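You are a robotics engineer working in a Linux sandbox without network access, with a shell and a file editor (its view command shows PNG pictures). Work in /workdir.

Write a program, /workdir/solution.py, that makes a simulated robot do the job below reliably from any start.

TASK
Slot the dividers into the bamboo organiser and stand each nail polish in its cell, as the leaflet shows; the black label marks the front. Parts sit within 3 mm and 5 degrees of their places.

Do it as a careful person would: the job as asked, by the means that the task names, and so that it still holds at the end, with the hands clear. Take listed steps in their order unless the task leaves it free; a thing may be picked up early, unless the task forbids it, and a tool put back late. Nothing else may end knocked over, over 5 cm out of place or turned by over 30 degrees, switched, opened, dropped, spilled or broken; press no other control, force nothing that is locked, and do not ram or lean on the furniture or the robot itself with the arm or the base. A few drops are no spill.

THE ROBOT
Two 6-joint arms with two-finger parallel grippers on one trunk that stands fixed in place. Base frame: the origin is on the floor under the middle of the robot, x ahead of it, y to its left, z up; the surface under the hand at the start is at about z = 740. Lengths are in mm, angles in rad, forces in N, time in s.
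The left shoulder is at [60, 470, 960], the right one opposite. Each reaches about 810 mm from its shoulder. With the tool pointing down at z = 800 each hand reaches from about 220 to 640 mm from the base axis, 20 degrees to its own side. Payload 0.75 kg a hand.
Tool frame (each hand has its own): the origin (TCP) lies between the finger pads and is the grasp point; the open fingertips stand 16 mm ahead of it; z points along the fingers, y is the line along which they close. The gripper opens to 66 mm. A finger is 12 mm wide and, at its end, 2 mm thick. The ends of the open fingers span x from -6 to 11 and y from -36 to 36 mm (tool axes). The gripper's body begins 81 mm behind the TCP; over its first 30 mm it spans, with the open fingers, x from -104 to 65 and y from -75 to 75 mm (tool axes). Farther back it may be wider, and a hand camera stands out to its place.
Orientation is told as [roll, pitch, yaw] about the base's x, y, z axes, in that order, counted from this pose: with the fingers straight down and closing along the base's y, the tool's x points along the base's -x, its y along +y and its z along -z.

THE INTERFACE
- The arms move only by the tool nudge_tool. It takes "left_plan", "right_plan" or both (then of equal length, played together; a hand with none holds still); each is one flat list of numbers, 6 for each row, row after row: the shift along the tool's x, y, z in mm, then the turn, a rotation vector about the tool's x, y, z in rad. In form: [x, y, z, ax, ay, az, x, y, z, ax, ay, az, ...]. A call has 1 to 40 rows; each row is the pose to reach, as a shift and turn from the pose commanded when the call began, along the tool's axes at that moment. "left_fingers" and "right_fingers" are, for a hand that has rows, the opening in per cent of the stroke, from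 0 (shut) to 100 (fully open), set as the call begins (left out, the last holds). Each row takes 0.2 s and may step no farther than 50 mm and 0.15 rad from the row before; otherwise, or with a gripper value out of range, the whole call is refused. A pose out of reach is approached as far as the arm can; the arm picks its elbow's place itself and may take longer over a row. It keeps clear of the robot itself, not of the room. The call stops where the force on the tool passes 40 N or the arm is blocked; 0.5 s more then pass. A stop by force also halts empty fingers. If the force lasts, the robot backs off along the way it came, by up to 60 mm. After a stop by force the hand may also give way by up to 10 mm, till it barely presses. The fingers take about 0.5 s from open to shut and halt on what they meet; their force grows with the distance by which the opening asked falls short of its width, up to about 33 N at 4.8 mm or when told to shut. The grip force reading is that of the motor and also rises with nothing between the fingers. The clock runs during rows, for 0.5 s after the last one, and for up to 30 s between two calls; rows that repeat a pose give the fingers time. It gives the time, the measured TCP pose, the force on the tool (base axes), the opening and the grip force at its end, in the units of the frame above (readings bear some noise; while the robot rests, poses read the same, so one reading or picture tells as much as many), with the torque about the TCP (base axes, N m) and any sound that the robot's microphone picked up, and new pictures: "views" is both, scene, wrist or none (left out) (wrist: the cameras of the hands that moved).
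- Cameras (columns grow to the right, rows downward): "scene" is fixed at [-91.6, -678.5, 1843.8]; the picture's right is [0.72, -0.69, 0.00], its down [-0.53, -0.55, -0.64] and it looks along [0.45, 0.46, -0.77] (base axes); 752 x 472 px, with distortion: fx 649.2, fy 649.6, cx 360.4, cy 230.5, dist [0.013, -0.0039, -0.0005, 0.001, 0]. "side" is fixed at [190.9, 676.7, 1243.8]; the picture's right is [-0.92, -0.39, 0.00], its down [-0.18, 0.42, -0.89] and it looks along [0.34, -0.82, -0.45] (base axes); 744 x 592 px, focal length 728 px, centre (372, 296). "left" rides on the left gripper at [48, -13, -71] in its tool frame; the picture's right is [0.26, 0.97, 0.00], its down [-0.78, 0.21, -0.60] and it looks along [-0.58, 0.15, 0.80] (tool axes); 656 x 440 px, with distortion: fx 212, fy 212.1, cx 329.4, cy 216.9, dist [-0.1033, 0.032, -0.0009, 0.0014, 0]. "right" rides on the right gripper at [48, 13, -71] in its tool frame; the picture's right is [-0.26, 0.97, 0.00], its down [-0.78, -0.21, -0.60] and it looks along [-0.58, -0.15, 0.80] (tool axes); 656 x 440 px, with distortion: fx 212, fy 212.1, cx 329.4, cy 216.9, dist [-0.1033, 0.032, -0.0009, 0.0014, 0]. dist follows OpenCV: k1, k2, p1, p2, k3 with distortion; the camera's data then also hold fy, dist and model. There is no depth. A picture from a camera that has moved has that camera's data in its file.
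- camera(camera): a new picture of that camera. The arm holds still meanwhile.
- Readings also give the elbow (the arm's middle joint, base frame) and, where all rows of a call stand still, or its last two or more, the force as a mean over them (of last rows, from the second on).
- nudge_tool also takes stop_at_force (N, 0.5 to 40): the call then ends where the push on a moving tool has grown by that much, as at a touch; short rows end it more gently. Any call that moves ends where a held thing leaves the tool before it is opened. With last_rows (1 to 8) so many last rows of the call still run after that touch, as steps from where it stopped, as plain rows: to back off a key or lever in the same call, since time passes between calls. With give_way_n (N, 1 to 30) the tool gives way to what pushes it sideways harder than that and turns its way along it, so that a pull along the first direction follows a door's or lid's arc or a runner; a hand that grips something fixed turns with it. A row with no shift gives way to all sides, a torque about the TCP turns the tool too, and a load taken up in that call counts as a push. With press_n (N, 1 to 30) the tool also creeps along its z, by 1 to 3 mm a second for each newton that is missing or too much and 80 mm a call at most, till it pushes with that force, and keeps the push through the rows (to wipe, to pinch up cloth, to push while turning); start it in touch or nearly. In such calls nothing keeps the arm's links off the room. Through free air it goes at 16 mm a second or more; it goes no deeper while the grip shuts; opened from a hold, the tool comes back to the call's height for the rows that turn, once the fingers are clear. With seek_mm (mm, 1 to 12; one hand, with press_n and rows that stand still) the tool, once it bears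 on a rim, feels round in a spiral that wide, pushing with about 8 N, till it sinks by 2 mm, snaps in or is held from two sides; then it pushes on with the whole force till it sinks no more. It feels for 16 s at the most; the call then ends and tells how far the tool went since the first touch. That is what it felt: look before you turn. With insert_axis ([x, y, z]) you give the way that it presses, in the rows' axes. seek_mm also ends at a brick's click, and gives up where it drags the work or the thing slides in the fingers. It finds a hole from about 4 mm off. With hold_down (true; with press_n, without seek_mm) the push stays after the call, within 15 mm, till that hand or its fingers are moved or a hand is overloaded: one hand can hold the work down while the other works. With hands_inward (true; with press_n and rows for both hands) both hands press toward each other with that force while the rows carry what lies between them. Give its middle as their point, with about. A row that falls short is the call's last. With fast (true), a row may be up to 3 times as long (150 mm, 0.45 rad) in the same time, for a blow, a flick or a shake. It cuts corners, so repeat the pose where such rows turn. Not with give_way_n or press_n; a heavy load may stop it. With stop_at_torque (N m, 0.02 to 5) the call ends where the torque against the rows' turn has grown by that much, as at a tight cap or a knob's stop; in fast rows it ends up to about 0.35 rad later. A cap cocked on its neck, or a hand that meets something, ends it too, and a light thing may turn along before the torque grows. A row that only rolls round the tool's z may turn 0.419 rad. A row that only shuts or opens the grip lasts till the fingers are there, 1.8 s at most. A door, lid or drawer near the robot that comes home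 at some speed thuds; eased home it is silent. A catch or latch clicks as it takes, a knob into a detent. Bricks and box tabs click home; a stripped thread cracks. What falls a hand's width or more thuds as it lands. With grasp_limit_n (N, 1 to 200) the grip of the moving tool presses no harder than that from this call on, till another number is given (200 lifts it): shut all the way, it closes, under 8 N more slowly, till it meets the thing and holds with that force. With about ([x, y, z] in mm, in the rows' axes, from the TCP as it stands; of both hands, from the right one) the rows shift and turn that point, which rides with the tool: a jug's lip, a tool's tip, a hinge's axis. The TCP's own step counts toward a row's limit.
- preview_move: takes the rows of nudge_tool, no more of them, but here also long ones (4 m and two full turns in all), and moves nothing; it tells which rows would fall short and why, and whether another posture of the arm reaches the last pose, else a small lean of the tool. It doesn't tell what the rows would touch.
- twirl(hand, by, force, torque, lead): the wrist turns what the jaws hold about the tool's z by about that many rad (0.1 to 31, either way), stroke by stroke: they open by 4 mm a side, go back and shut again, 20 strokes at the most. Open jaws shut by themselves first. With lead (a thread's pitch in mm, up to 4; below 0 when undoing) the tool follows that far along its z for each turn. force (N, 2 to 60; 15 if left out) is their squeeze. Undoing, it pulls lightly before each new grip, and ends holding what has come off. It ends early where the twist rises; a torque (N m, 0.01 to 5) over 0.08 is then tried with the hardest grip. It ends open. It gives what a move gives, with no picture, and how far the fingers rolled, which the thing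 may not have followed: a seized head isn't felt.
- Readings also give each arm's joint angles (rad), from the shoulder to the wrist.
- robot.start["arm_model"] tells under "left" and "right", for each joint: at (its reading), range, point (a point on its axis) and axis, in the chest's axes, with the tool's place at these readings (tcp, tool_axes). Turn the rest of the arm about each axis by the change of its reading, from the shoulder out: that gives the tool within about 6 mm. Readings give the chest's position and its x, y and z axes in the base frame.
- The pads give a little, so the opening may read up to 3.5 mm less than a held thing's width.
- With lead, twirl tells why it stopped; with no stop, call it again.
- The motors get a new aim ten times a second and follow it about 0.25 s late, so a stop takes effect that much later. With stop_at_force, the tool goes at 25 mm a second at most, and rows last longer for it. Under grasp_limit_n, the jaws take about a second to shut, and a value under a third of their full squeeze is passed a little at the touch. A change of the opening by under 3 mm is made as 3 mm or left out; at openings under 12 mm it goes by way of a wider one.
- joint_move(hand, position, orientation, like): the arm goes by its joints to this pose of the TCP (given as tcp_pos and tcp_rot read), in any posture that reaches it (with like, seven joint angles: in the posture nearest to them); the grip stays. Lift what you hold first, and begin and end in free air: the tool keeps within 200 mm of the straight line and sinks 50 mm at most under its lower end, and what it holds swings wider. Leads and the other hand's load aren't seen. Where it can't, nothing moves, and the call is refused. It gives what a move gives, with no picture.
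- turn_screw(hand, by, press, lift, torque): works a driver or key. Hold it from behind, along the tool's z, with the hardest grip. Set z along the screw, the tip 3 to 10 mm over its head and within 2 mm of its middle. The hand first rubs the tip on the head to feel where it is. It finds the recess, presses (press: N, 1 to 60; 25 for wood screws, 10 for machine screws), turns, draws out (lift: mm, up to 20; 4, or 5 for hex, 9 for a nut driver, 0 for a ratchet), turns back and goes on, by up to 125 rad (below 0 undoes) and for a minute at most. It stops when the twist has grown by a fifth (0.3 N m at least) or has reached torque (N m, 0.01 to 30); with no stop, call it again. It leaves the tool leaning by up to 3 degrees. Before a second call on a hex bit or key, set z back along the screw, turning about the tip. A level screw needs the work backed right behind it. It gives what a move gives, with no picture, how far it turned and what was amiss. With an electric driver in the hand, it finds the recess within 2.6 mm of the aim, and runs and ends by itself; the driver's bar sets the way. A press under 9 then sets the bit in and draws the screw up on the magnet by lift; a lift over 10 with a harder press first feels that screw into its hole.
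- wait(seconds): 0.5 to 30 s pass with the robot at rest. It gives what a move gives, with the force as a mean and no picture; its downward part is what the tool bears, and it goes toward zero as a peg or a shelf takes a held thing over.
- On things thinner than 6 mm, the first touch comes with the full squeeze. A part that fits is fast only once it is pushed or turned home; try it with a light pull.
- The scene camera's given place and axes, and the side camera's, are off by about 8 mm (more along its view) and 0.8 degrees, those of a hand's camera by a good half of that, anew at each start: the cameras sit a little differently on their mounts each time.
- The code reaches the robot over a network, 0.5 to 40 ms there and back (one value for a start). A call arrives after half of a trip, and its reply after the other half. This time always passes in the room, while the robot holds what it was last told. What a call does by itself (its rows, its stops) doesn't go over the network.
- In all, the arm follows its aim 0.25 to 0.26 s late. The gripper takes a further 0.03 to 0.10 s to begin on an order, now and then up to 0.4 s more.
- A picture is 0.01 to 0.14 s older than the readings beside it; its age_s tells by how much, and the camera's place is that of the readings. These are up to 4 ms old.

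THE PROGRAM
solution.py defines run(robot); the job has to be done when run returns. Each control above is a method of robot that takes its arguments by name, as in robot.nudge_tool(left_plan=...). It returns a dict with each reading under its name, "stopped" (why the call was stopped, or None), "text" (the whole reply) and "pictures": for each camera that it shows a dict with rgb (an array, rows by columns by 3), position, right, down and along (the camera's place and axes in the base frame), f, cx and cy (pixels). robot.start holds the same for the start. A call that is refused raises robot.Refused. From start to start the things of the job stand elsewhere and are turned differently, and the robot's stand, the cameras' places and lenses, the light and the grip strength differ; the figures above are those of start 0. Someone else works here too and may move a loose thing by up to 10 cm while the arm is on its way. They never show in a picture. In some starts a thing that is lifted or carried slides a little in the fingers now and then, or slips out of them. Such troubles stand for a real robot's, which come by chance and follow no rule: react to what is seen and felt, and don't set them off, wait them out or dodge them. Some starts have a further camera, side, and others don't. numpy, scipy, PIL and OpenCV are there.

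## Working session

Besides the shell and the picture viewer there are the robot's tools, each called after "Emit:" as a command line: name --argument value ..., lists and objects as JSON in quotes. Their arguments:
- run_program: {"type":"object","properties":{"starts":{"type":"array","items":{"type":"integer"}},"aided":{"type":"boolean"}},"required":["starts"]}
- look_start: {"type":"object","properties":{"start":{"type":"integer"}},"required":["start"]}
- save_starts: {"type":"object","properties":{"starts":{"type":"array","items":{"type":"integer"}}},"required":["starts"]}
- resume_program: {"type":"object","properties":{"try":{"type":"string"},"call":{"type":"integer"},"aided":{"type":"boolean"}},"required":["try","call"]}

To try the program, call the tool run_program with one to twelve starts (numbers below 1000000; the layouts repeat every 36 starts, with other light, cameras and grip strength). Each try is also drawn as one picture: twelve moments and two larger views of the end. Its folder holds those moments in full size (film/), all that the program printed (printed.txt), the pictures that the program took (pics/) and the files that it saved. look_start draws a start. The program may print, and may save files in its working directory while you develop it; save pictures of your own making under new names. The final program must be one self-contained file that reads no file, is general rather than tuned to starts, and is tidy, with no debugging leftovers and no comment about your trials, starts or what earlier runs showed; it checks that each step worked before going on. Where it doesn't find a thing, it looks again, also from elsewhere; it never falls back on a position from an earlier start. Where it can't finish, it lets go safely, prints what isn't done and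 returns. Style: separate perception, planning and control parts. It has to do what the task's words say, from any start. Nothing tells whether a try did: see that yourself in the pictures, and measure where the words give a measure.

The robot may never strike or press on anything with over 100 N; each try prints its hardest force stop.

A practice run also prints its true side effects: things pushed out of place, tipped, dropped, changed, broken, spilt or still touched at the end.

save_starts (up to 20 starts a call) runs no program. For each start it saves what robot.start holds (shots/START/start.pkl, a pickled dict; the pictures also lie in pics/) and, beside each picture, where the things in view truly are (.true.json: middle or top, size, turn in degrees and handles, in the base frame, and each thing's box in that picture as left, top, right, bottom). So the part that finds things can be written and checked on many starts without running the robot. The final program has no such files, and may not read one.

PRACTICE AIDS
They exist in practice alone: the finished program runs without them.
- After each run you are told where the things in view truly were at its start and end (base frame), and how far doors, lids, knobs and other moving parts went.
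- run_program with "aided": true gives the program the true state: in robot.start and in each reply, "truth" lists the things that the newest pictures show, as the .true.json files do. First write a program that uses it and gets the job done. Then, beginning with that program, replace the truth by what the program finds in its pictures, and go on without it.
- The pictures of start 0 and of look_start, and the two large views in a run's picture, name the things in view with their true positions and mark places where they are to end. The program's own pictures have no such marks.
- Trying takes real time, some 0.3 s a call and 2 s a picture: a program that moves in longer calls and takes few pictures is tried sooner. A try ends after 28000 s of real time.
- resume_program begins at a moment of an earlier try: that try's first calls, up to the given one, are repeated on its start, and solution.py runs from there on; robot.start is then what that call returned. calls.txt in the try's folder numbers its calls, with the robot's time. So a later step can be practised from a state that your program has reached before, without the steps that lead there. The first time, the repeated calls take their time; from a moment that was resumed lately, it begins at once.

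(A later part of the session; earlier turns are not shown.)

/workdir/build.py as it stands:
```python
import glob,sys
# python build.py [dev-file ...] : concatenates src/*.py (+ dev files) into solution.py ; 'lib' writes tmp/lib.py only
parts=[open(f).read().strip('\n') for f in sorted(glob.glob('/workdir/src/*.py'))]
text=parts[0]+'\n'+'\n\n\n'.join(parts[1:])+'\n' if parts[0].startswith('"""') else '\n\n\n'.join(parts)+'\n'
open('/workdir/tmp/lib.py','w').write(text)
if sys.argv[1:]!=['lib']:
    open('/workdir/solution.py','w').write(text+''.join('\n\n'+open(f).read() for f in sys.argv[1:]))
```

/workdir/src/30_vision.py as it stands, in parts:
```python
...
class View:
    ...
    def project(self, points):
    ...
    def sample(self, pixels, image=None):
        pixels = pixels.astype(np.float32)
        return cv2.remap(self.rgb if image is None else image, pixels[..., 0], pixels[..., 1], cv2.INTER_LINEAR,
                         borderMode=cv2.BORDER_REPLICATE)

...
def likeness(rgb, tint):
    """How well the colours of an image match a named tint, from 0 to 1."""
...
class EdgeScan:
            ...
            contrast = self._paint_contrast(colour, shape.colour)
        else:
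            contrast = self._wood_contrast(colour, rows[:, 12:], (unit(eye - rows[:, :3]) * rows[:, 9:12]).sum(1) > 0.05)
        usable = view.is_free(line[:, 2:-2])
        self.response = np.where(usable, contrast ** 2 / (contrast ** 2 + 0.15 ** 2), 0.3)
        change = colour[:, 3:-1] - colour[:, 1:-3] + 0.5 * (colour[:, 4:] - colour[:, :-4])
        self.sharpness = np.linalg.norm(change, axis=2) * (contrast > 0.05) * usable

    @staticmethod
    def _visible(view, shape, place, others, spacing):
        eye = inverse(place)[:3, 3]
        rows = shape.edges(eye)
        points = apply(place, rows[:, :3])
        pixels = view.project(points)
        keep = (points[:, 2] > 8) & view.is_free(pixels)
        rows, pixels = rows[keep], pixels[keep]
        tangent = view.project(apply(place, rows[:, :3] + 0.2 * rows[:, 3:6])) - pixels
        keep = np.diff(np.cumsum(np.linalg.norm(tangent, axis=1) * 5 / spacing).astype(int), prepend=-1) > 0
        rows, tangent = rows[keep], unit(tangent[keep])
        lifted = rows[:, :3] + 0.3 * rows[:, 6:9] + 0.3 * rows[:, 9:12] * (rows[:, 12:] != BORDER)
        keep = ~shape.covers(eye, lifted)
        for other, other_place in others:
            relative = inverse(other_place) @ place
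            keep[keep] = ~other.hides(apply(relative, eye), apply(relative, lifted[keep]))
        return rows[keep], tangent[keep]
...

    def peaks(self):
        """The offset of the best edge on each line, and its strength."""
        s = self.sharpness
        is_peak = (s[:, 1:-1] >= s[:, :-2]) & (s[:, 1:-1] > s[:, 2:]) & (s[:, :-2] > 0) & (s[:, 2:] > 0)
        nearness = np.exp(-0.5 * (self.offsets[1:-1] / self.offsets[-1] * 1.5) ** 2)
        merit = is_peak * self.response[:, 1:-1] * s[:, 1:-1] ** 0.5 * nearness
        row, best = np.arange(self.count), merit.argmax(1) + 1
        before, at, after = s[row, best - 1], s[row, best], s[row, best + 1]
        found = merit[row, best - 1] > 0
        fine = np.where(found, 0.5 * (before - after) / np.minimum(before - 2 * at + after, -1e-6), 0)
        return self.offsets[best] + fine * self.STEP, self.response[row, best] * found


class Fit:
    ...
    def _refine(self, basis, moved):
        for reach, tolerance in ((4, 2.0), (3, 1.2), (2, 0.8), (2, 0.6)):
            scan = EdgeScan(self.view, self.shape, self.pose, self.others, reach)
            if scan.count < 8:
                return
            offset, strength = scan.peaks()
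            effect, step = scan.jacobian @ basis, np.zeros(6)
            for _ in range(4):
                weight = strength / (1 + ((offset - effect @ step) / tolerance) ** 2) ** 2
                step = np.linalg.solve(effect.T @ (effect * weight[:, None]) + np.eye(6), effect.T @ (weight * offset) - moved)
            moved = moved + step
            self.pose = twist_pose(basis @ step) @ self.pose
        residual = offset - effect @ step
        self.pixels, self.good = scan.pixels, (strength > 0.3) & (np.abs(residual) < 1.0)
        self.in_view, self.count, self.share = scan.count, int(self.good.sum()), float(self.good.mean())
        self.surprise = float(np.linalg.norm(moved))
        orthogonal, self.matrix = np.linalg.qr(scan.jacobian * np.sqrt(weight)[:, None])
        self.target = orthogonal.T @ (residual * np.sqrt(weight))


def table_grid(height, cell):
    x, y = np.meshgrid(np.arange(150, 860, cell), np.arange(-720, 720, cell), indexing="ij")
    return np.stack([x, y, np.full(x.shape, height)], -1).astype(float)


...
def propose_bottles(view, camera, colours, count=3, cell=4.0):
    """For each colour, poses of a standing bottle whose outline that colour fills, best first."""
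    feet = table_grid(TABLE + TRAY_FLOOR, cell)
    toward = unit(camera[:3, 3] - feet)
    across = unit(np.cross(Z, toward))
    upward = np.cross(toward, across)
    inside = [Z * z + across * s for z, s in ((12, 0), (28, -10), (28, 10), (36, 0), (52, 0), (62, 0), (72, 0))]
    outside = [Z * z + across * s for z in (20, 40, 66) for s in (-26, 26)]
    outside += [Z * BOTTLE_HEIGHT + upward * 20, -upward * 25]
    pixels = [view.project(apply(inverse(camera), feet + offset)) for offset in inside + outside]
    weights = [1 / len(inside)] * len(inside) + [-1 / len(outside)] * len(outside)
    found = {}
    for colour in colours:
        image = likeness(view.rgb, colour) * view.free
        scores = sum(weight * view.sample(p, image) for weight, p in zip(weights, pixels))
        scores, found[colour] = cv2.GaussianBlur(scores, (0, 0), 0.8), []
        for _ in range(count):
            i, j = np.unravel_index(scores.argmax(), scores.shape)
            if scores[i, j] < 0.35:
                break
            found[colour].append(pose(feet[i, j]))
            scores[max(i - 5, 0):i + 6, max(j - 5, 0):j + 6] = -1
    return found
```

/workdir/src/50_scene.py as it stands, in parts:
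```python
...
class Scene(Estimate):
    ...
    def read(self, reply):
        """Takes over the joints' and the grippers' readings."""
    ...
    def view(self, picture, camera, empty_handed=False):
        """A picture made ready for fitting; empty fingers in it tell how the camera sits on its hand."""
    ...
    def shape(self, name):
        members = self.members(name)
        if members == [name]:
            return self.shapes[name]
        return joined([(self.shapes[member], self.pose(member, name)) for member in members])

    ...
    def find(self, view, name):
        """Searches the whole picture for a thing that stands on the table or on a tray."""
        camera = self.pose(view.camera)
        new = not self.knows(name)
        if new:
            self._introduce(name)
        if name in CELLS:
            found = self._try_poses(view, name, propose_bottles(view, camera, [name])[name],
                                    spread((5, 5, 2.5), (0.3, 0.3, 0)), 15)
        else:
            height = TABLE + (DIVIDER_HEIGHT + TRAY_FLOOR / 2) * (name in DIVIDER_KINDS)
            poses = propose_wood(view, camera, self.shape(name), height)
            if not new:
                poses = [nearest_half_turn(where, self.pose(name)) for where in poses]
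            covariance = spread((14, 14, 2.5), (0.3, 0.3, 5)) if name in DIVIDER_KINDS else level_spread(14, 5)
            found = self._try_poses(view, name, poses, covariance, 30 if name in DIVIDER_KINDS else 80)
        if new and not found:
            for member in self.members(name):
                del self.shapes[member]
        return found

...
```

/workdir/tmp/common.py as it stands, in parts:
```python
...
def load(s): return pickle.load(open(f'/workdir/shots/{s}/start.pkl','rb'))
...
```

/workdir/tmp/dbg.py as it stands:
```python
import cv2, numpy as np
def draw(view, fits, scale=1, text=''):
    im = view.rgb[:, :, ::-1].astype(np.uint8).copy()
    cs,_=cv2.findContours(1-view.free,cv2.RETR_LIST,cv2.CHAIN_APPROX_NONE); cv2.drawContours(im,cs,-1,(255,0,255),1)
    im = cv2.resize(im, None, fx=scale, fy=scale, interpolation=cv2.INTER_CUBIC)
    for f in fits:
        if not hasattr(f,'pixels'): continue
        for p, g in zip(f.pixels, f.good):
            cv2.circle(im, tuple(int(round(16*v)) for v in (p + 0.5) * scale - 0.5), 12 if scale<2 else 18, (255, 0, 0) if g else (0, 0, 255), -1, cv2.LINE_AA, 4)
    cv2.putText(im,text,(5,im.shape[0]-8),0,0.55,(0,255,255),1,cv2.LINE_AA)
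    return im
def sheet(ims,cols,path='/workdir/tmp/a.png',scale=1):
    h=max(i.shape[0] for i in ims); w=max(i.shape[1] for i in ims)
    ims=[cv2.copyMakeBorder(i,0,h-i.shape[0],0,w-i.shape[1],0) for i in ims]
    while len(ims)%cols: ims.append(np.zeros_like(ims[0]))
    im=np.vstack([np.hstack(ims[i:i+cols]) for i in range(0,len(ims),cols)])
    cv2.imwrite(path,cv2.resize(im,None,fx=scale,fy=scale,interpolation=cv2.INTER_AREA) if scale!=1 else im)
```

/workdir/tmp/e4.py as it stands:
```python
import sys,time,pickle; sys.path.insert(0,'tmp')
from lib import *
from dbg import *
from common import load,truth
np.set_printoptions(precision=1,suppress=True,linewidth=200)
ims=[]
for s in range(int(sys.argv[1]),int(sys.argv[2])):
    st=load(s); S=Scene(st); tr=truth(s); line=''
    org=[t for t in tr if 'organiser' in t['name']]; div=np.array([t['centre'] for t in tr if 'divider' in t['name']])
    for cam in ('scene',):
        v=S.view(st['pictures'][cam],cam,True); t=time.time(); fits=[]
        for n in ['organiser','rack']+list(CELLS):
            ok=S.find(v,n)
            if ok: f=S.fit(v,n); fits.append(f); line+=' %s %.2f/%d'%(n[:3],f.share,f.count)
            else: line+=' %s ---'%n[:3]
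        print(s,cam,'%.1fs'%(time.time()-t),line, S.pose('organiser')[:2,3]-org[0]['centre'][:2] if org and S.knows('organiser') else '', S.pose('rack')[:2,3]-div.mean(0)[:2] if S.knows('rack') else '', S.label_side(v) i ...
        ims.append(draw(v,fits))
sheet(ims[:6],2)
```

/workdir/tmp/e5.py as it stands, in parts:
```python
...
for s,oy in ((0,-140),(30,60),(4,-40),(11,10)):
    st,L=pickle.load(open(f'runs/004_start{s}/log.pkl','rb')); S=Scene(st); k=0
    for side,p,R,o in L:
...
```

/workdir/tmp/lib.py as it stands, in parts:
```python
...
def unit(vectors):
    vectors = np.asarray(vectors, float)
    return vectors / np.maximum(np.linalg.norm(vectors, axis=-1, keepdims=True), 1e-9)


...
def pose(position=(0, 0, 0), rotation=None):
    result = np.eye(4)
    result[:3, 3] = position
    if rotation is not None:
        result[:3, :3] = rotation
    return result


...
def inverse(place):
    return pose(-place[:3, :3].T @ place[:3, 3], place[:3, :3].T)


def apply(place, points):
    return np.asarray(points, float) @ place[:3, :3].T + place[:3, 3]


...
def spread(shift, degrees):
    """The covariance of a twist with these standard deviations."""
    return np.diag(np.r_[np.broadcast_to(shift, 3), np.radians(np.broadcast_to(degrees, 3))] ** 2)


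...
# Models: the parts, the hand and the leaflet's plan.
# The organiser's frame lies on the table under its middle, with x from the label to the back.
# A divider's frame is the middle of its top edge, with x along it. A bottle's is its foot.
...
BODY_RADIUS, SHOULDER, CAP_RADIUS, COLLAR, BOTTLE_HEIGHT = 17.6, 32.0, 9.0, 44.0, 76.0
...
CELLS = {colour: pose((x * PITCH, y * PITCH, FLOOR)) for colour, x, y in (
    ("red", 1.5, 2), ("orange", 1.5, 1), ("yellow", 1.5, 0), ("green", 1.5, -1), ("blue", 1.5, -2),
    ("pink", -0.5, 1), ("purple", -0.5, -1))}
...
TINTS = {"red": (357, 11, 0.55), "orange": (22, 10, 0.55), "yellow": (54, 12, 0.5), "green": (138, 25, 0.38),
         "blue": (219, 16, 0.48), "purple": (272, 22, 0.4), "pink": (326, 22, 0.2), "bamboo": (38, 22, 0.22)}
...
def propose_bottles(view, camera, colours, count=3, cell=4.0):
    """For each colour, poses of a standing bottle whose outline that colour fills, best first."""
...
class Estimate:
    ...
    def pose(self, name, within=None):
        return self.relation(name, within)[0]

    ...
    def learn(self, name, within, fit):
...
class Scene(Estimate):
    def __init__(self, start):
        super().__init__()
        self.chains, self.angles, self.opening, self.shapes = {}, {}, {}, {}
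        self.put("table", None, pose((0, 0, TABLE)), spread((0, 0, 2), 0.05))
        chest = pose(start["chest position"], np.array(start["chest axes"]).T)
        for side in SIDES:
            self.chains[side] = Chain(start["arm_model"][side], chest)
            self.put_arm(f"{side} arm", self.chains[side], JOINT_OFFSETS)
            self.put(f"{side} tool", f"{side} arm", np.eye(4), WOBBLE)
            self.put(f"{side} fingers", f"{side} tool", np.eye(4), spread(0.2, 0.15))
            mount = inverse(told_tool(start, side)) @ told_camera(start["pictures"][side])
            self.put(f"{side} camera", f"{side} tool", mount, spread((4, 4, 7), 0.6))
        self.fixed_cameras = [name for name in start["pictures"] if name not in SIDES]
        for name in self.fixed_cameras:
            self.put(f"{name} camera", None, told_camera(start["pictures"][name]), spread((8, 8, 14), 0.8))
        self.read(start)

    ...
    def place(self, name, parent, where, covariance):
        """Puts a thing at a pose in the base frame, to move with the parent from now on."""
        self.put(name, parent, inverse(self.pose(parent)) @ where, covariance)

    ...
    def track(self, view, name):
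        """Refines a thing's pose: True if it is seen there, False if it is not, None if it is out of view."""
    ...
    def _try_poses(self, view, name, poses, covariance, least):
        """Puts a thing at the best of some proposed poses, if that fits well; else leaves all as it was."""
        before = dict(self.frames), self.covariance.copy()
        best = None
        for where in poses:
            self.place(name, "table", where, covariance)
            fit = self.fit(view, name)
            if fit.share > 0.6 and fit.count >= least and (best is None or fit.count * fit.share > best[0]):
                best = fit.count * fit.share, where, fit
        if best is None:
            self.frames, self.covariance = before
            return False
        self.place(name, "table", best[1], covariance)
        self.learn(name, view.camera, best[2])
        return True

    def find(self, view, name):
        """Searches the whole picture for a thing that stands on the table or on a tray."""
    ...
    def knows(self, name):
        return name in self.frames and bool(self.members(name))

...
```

View /workdir/tmp/a.png

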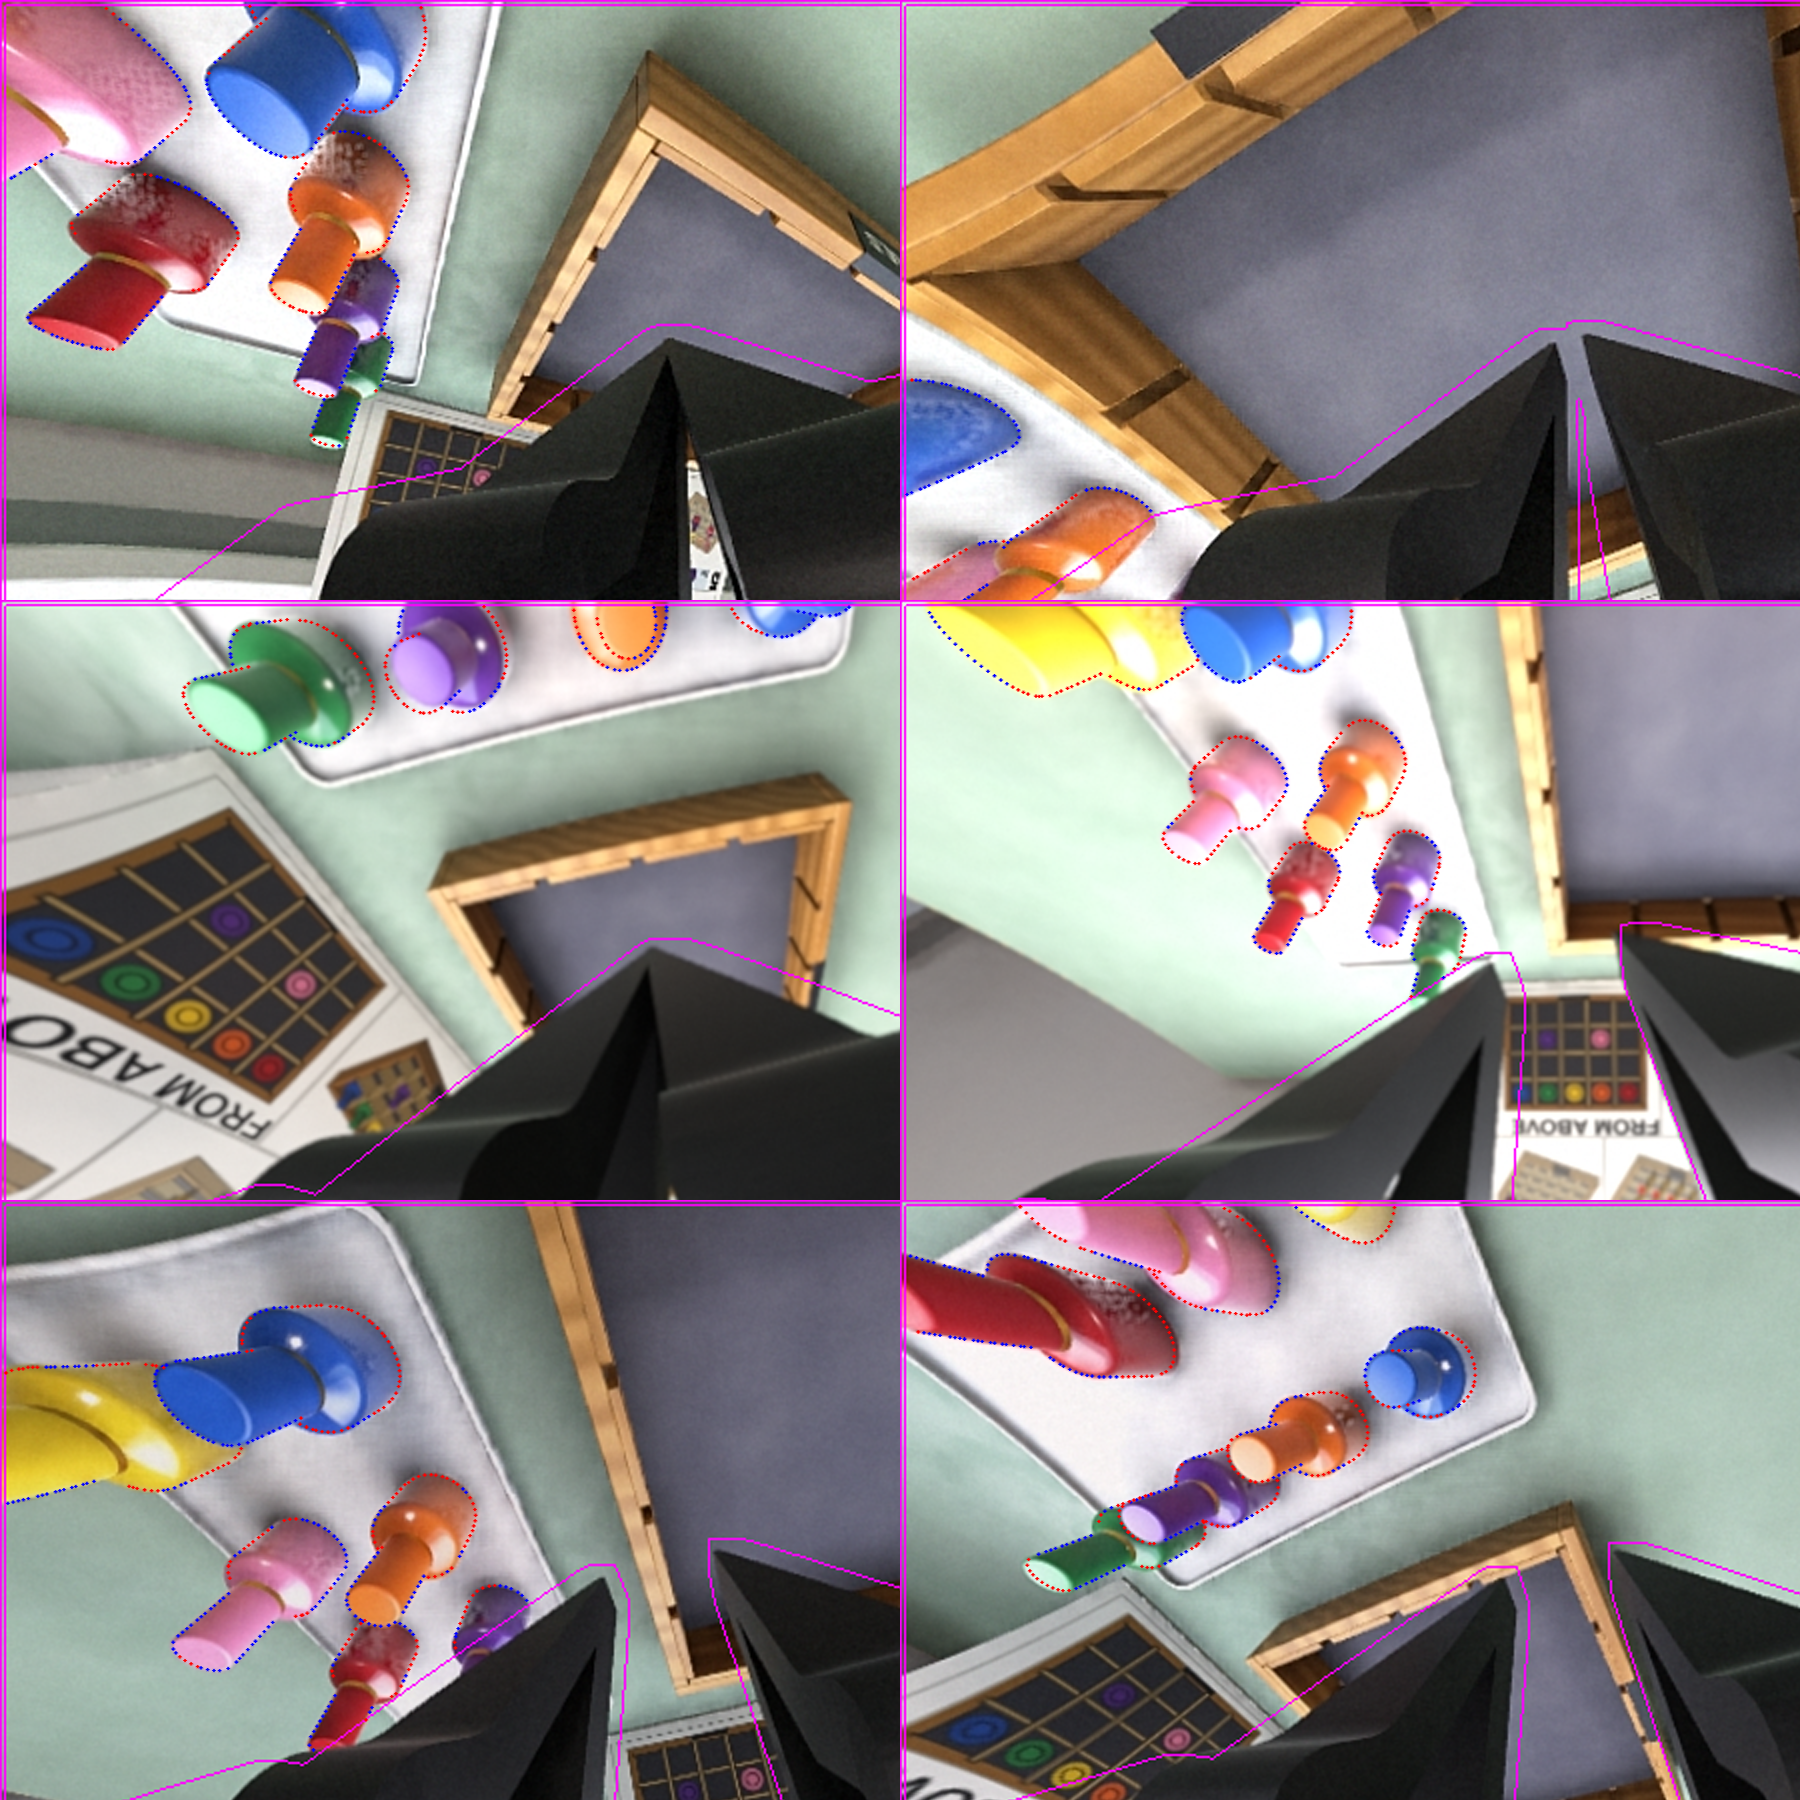

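```bash
cd /workdir; python - <<'E'
s=open('src/30_vision.py').read()
a=s.index('    @staticmethod\n    def _paint_contrast'); b=s.index('    def peaks')
s=s[:a]+'''    @staticmethod
    def _paint_contrast(colour, tint):
        """Any change of colour counts, the more so where it leads inward to the bottle's own hue."""
        logs = np.log(colour + 20)
        step = logs[:, 4:] - logs[:, :-4]
        hue = np.cos(np.radians(TINTS[tint][0] - np.array([0, 120, 240]))) * np.sqrt(2 / 3)
        return 0.7 * np.linalg.norm(step - 0.5 * step.mean(2, keepdims=True), axis=2) + 1.6 * np.maximum(step @ hue, 0)

'''+s[b:]
s=s.replace('''((12, 0), (28, -10), (28, 10), (36, 0), (52, 0), (62, 0), (72, 0))]
    outside = [Z * z + across * s for z in (20, 40, 66) for s in (-26, 26)]
    outside += [Z * BOTTLE_HEIGHT + upward * 20, -upward * 25]''','''((32, -11), (32, 11), (30, 0), (42, 0), (52, 0), (62, 0), (70, 0), (76, 0))]
    outside = [Z * z + across * s for z in (20, 40, 66) for s in (-26, 26)]
    outside += [Z * BOTTLE_HEIGHT + upward * s for s in (15, 22)] + [-upward * 22]''')
s=s.replace('''        self.surprise = float(np.linalg.norm(moved))
''','''        self.surprise = float(np.linalg.norm(moved))
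        if isinstance(self.shape, BottleShape):
            self.share *= min(1.0, self._fill() / 0.3)
''')
s=s.replace('''def table_grid(''','''    def _fill(self):
        """How much of what lies just inside a bottle's outline has its colour."""
        axis = self.view.project(apply(self.pose, np.outer([20, 30, 50, 60, 70], Z)))
        nearest = axis[np.linalg.norm(self.pixels[:, None] - axis, axis=2).argmin(1)]
        inside = np.stack([self.pixels + (nearest - self.pixels) * part for part in (0.25, 0.5)])
        return likeness(self.view.sample(inside), self.shape.colour).mean()


def table_grid(''').replace("np.sqrt(weight))\n\n\n    def _fill","np.sqrt(weight))\n\n    def _fill")
open('src/30_vision.py','w').write(s)
s=open('src/50_scene.py').read()
s=s.replace("spread((5, 5, 2.5), (0.3, 0.3, 0)), 15)","spread((7, 7, 2), (0.3, 0.3, 0)), 15)")
open('src/50_scene.py','w').write(s)
E
python build.py lib; time python tmp/e5.py; python tmp/e4.py 0 10 | cut -c1-150; python tmp/e5.py >/dev/null
```

```text
found True
0 4 
0 8  blu 0.71/63 10 ora 0.79/48 9 yel 0.81/67 14 pin 0.78/51 9 red 0.93/41 9
0 12 
0 16  blu 0.98/50 34 yel 0.89/28 28
0 20  ora 0.86/77 14 pur 0.92/51 11 gre 0.94/33 14 red 0.89/54 13
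found True
30 4  blu 0.73/67 3 ora 0.68/59 13 pur 0.76/50 13 gre 0.88/34 16 yel 0.81/108 18 pin 0.57/75 27 red 0.85/59 15
30 8  ora 0.65/40 15 pur 0.59/59 13 gre 0.60/40 12
30 12 
30 16  blu 0.80/44 10 ora 0.89/56 15 pur 0.54/87 10 gre 0.70/87 14
30 20  pur 0.58/55 18 gre 0.69/64 15
found True
4 4  blu 0.89/53 18 ora 0.91/43 13 pur 0.97/31 18 yel 0.93/43 19 pin 0.93/41 18 red 1.00/27 4
4 8  pur 0.90/48 - gre 0.88/77 29
4 12  blu 0.61/64 2 ora 0.76/67 11 pur 0.87/47 14 pin 0.72/87 13 red 0.88/64 15
4 16  blu 0.84/75 17 ora 0.91/58 16 pur 0.95/44 17 gre 1.00/31 20 yel 0.90/68 46 pin 0.91/70 19 red 0.96/57 24
4 20  blu 0.83/65 17 ora 0.96/50 16 yel 0.93/81 26 pin 0.90/41 7 red 0.94/35 23
found True
11 4  blu 0.92/62 12 yel 0.85/33 14
11 8  blu 0.82/38 23 yel 0.86/50 12
11 12  blu 0.81/26 15 ora 0.78/45 10 pur 0.78/40 10 gre 0.69/32 10 pin 0.61/28 13
11 16  blu 0.71/95 13 ora 0.76/66 5 pur 0.91/53 7 gre 0.89/28 9 red 0.91/46 31
11 20  pur 0.71/38 - gre 0.80/60 60
{'blue': [0.65, 0.72, 0.8], 'orange': [0.59, 0.69, 0.76], 'purple': [0.56, 0.7, 0.79], 'green': [0.6, 0.74, 0.85], 'yellow': [0.69, 0.79, 0.85], 'pink': [0.48, 0.6, 0.74], 'red': [0.64, 0.82, 0.86]}
0 scene 2.8s  org 0.77/198 rac 0.88/224 red 0.97/30 ora 0.94/29 yel 0.87/26 gre 1.00/30 blu 1.00/31 pin 0.93/28 pur 0.97/28 [-20.7   3.3] [-23.3   4.6
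1 scene 3.6s  org 0.98/353 rac 0.96/712 red 1.00/25 ora 1.00/26 yel 0.92/24 gre 0.96/24 blu 1.00/27 pin 0.96/22 pur 1.00/25  [3.  8.4] 1
2 scene 2.7s  org 0.97/279 rac 0.88/360 red 1.00/25 ora 1.00/25 yel 1.00/25 gre 0.91/25 blu 1.00/25 pin 0.88/22 pur 0.78/23 [-20.7 -11.8] [-23.7 -12.7
3 scene 2.7s  org 0.92/224 rac 0.94/495 red 1.00/17 ora 1.00/18 yel 1.00/18 gre 1.00/18 blu 1.00/18 pin 0.83/15 pur 1.00/18  [-11.9  23.4] 1
4 scene 2.9s  org 0.95/383 rac 0.90/242 red 0.92/33 ora 0.97/34 yel 0.84/31 gre 0.91/32 blu 0.94/33 pin 0.78/28 pur 0.91/32 [-16.5  -6.2] [-17.9  -5.9
5 scene 2.7s  org 0.99/242 rac 0.88/252 red 0.92/22 ora 0.78/18 yel 0.65/17 gre 0.96/23 blu 0.84/21 pin 0.74/17 pur 1.00/23 [-20.5  -5.1] [-21.   -4.2
6 scene 3.1s  org 0.98/395 rac 0.90/153 red 0.93/42 ora 0.95/40 yel 0.81/38 gre 0.95/40 blu 0.93/40 pin 0.87/40 pur 0.93/39 [  2.4 -19.5] [  4.5 -20.3
7 scene 3.5s  org 0.99/476 rac 0.89/477 red 0.88/45 ora 0.88/43 yel 0.78/42 gre 0.93/39 blu 0.94/46 pin 0.81/43 pur 0.93/42 [-7.8 -9.9] [-7.2 -9.8] 1
8 scene 3.5s  org 0.96/312 rac 0.91/753 red 0.89/17 ora 1.00/22 yel --- gre 1.00/22 blu 1.00/23 pin --- pur 1.00/22 [ 9.3 26. ] [ 5.8 26.4] 1
9 scene 3.0s  org 0.99/421 rac 0.88/377 red 0.96/43 ora 0.86/36 yel 0.96/44 gre 0.93/38 blu 1.00/43 pin 0.82/37 pur 0.95/40 [-2.4 -2.7] [-0.3 -3.1] 1
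real	0m35.430s
user	0m55.896s
sys	0m0.939s
```

```bash
cd /workdir; python - <<'E'
s=open('src/50_scene.py').read()
s=s.replace('''        self.place(name, "table", best[1], covariance)
        self.learn(name, view.camera, best[2])''','''        self.place(name, "table", best[1], covariance + spread((60, 60, 0), (0, 0, 0 if name in CELLS else 20)))
        self.learn(name, view.camera, best[2])''')
open('src/50_scene.py','w').write(s)
E
python build.py lib
cat > tmp/e6.py <<'E'
import sys,time,pickle; sys.path.insert(0,'tmp')
from lib import *
from dbg import *
np.set_printoptions(precision=0,suppress=True,linewidth=200)
B={'blue':(-76,-223),'orange':(-12,-223),'purple':(52,-223),'green':(116,-223),'yellow':(-76,-297),'pink':(-12,-297),'red':(52,-297)}
ims=[]
for s,kk in ((4,16),(30,4),(0,20),(11,16)):
    st,L=pickle.load(open(f'runs/004_start{s}/log.pkl','rb')); S=Scene(st); k=0
    for side,p,R,o in L:
        if not o['pictures'] or side!='right': continue
        S.read(o); v=S.view(o['pictures'][side],side,True); k+=1
        if not S.knows('organiser'): S.find(v,'organiser'); continue
        S.track(v,'organiser')
        if k==kk:
            C=S.pose(v.camera); pr=propose_bottles(v,C,list(B)); im=v.rgb[:,:,::-1].astype(np.uint8).copy(); lk=np.max([likeness(v.rgb,n) for n in B],0)
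            for n in B:
                T=apply(S.pose('organiser'),(*B[n],5))
                if pr[n]:
                    d=pr[n][0][:3,3]-T; a=unit((T-C[:3,3])*[1,1,0]); print(s,n,'along %.0f across %.0f'%(d@a,d@np.cross(Z,a)),end=' | ')
                    px=v.project(apply(inverse(C)@pr[n][0],[Z*0,Z*76])).astype(int); cv2.line(im,tuple(px[0]),tuple(px[1]),(0,0,0))
                ok=S.find(v,n); print('found',np.linalg.norm(S.pose(n)[:3,3]-apply(S.pose('organiser'),(*B[n],5))).round(1) if ok else None)
            ims+=[im[:260],cv2.cvtColor((lk*255).astype(np.uint8),cv2.COLOR_GRAY2BGR)[:260]]; break
sheet(ims,2)
E
python tmp/e6.py
```

```text
4 blue along -15 across 1 | found 3.4
4 orange along -17 across 1 | found 3.7
4 purple along -17 across 2 | found 6.0
4 green along -20 across 1 | found 7.8
4 yellow along -45 across -1 | found 9.0
4 pink along -18 across 3 | found 6.6
4 red along -21 across -3 | found 4.2
30 blue along 2 across -1 | found 2.4
30 orange along -14 across 1 | found 2.0
30 purple along -12 across 2 | found 2.8
30 green along -15 across -0 | found 3.6
30 yellow along -14 across -2 | found 2.2
30 pink along -27 across 2 | found None
30 red along -15 across -1 | found 0.8
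found None
0 orange along -15 across -3 | found 1.9
0 purple along 4 across 0 | found 1.3
0 green along -24 across 1 | found 2.3
found None
0 pink along -43 across 1 | found None
0 red along -11 across -3 | found 1.2
11 blue along -13 across -1 | found 1.9
11 orange along -8 across 0 | found 1.3
11 purple along 2 across 1 | found 2.0
11 green along -11 across -1 | found 2.6
found None
found None
11 red along -29 across -1 | found 3.6
```

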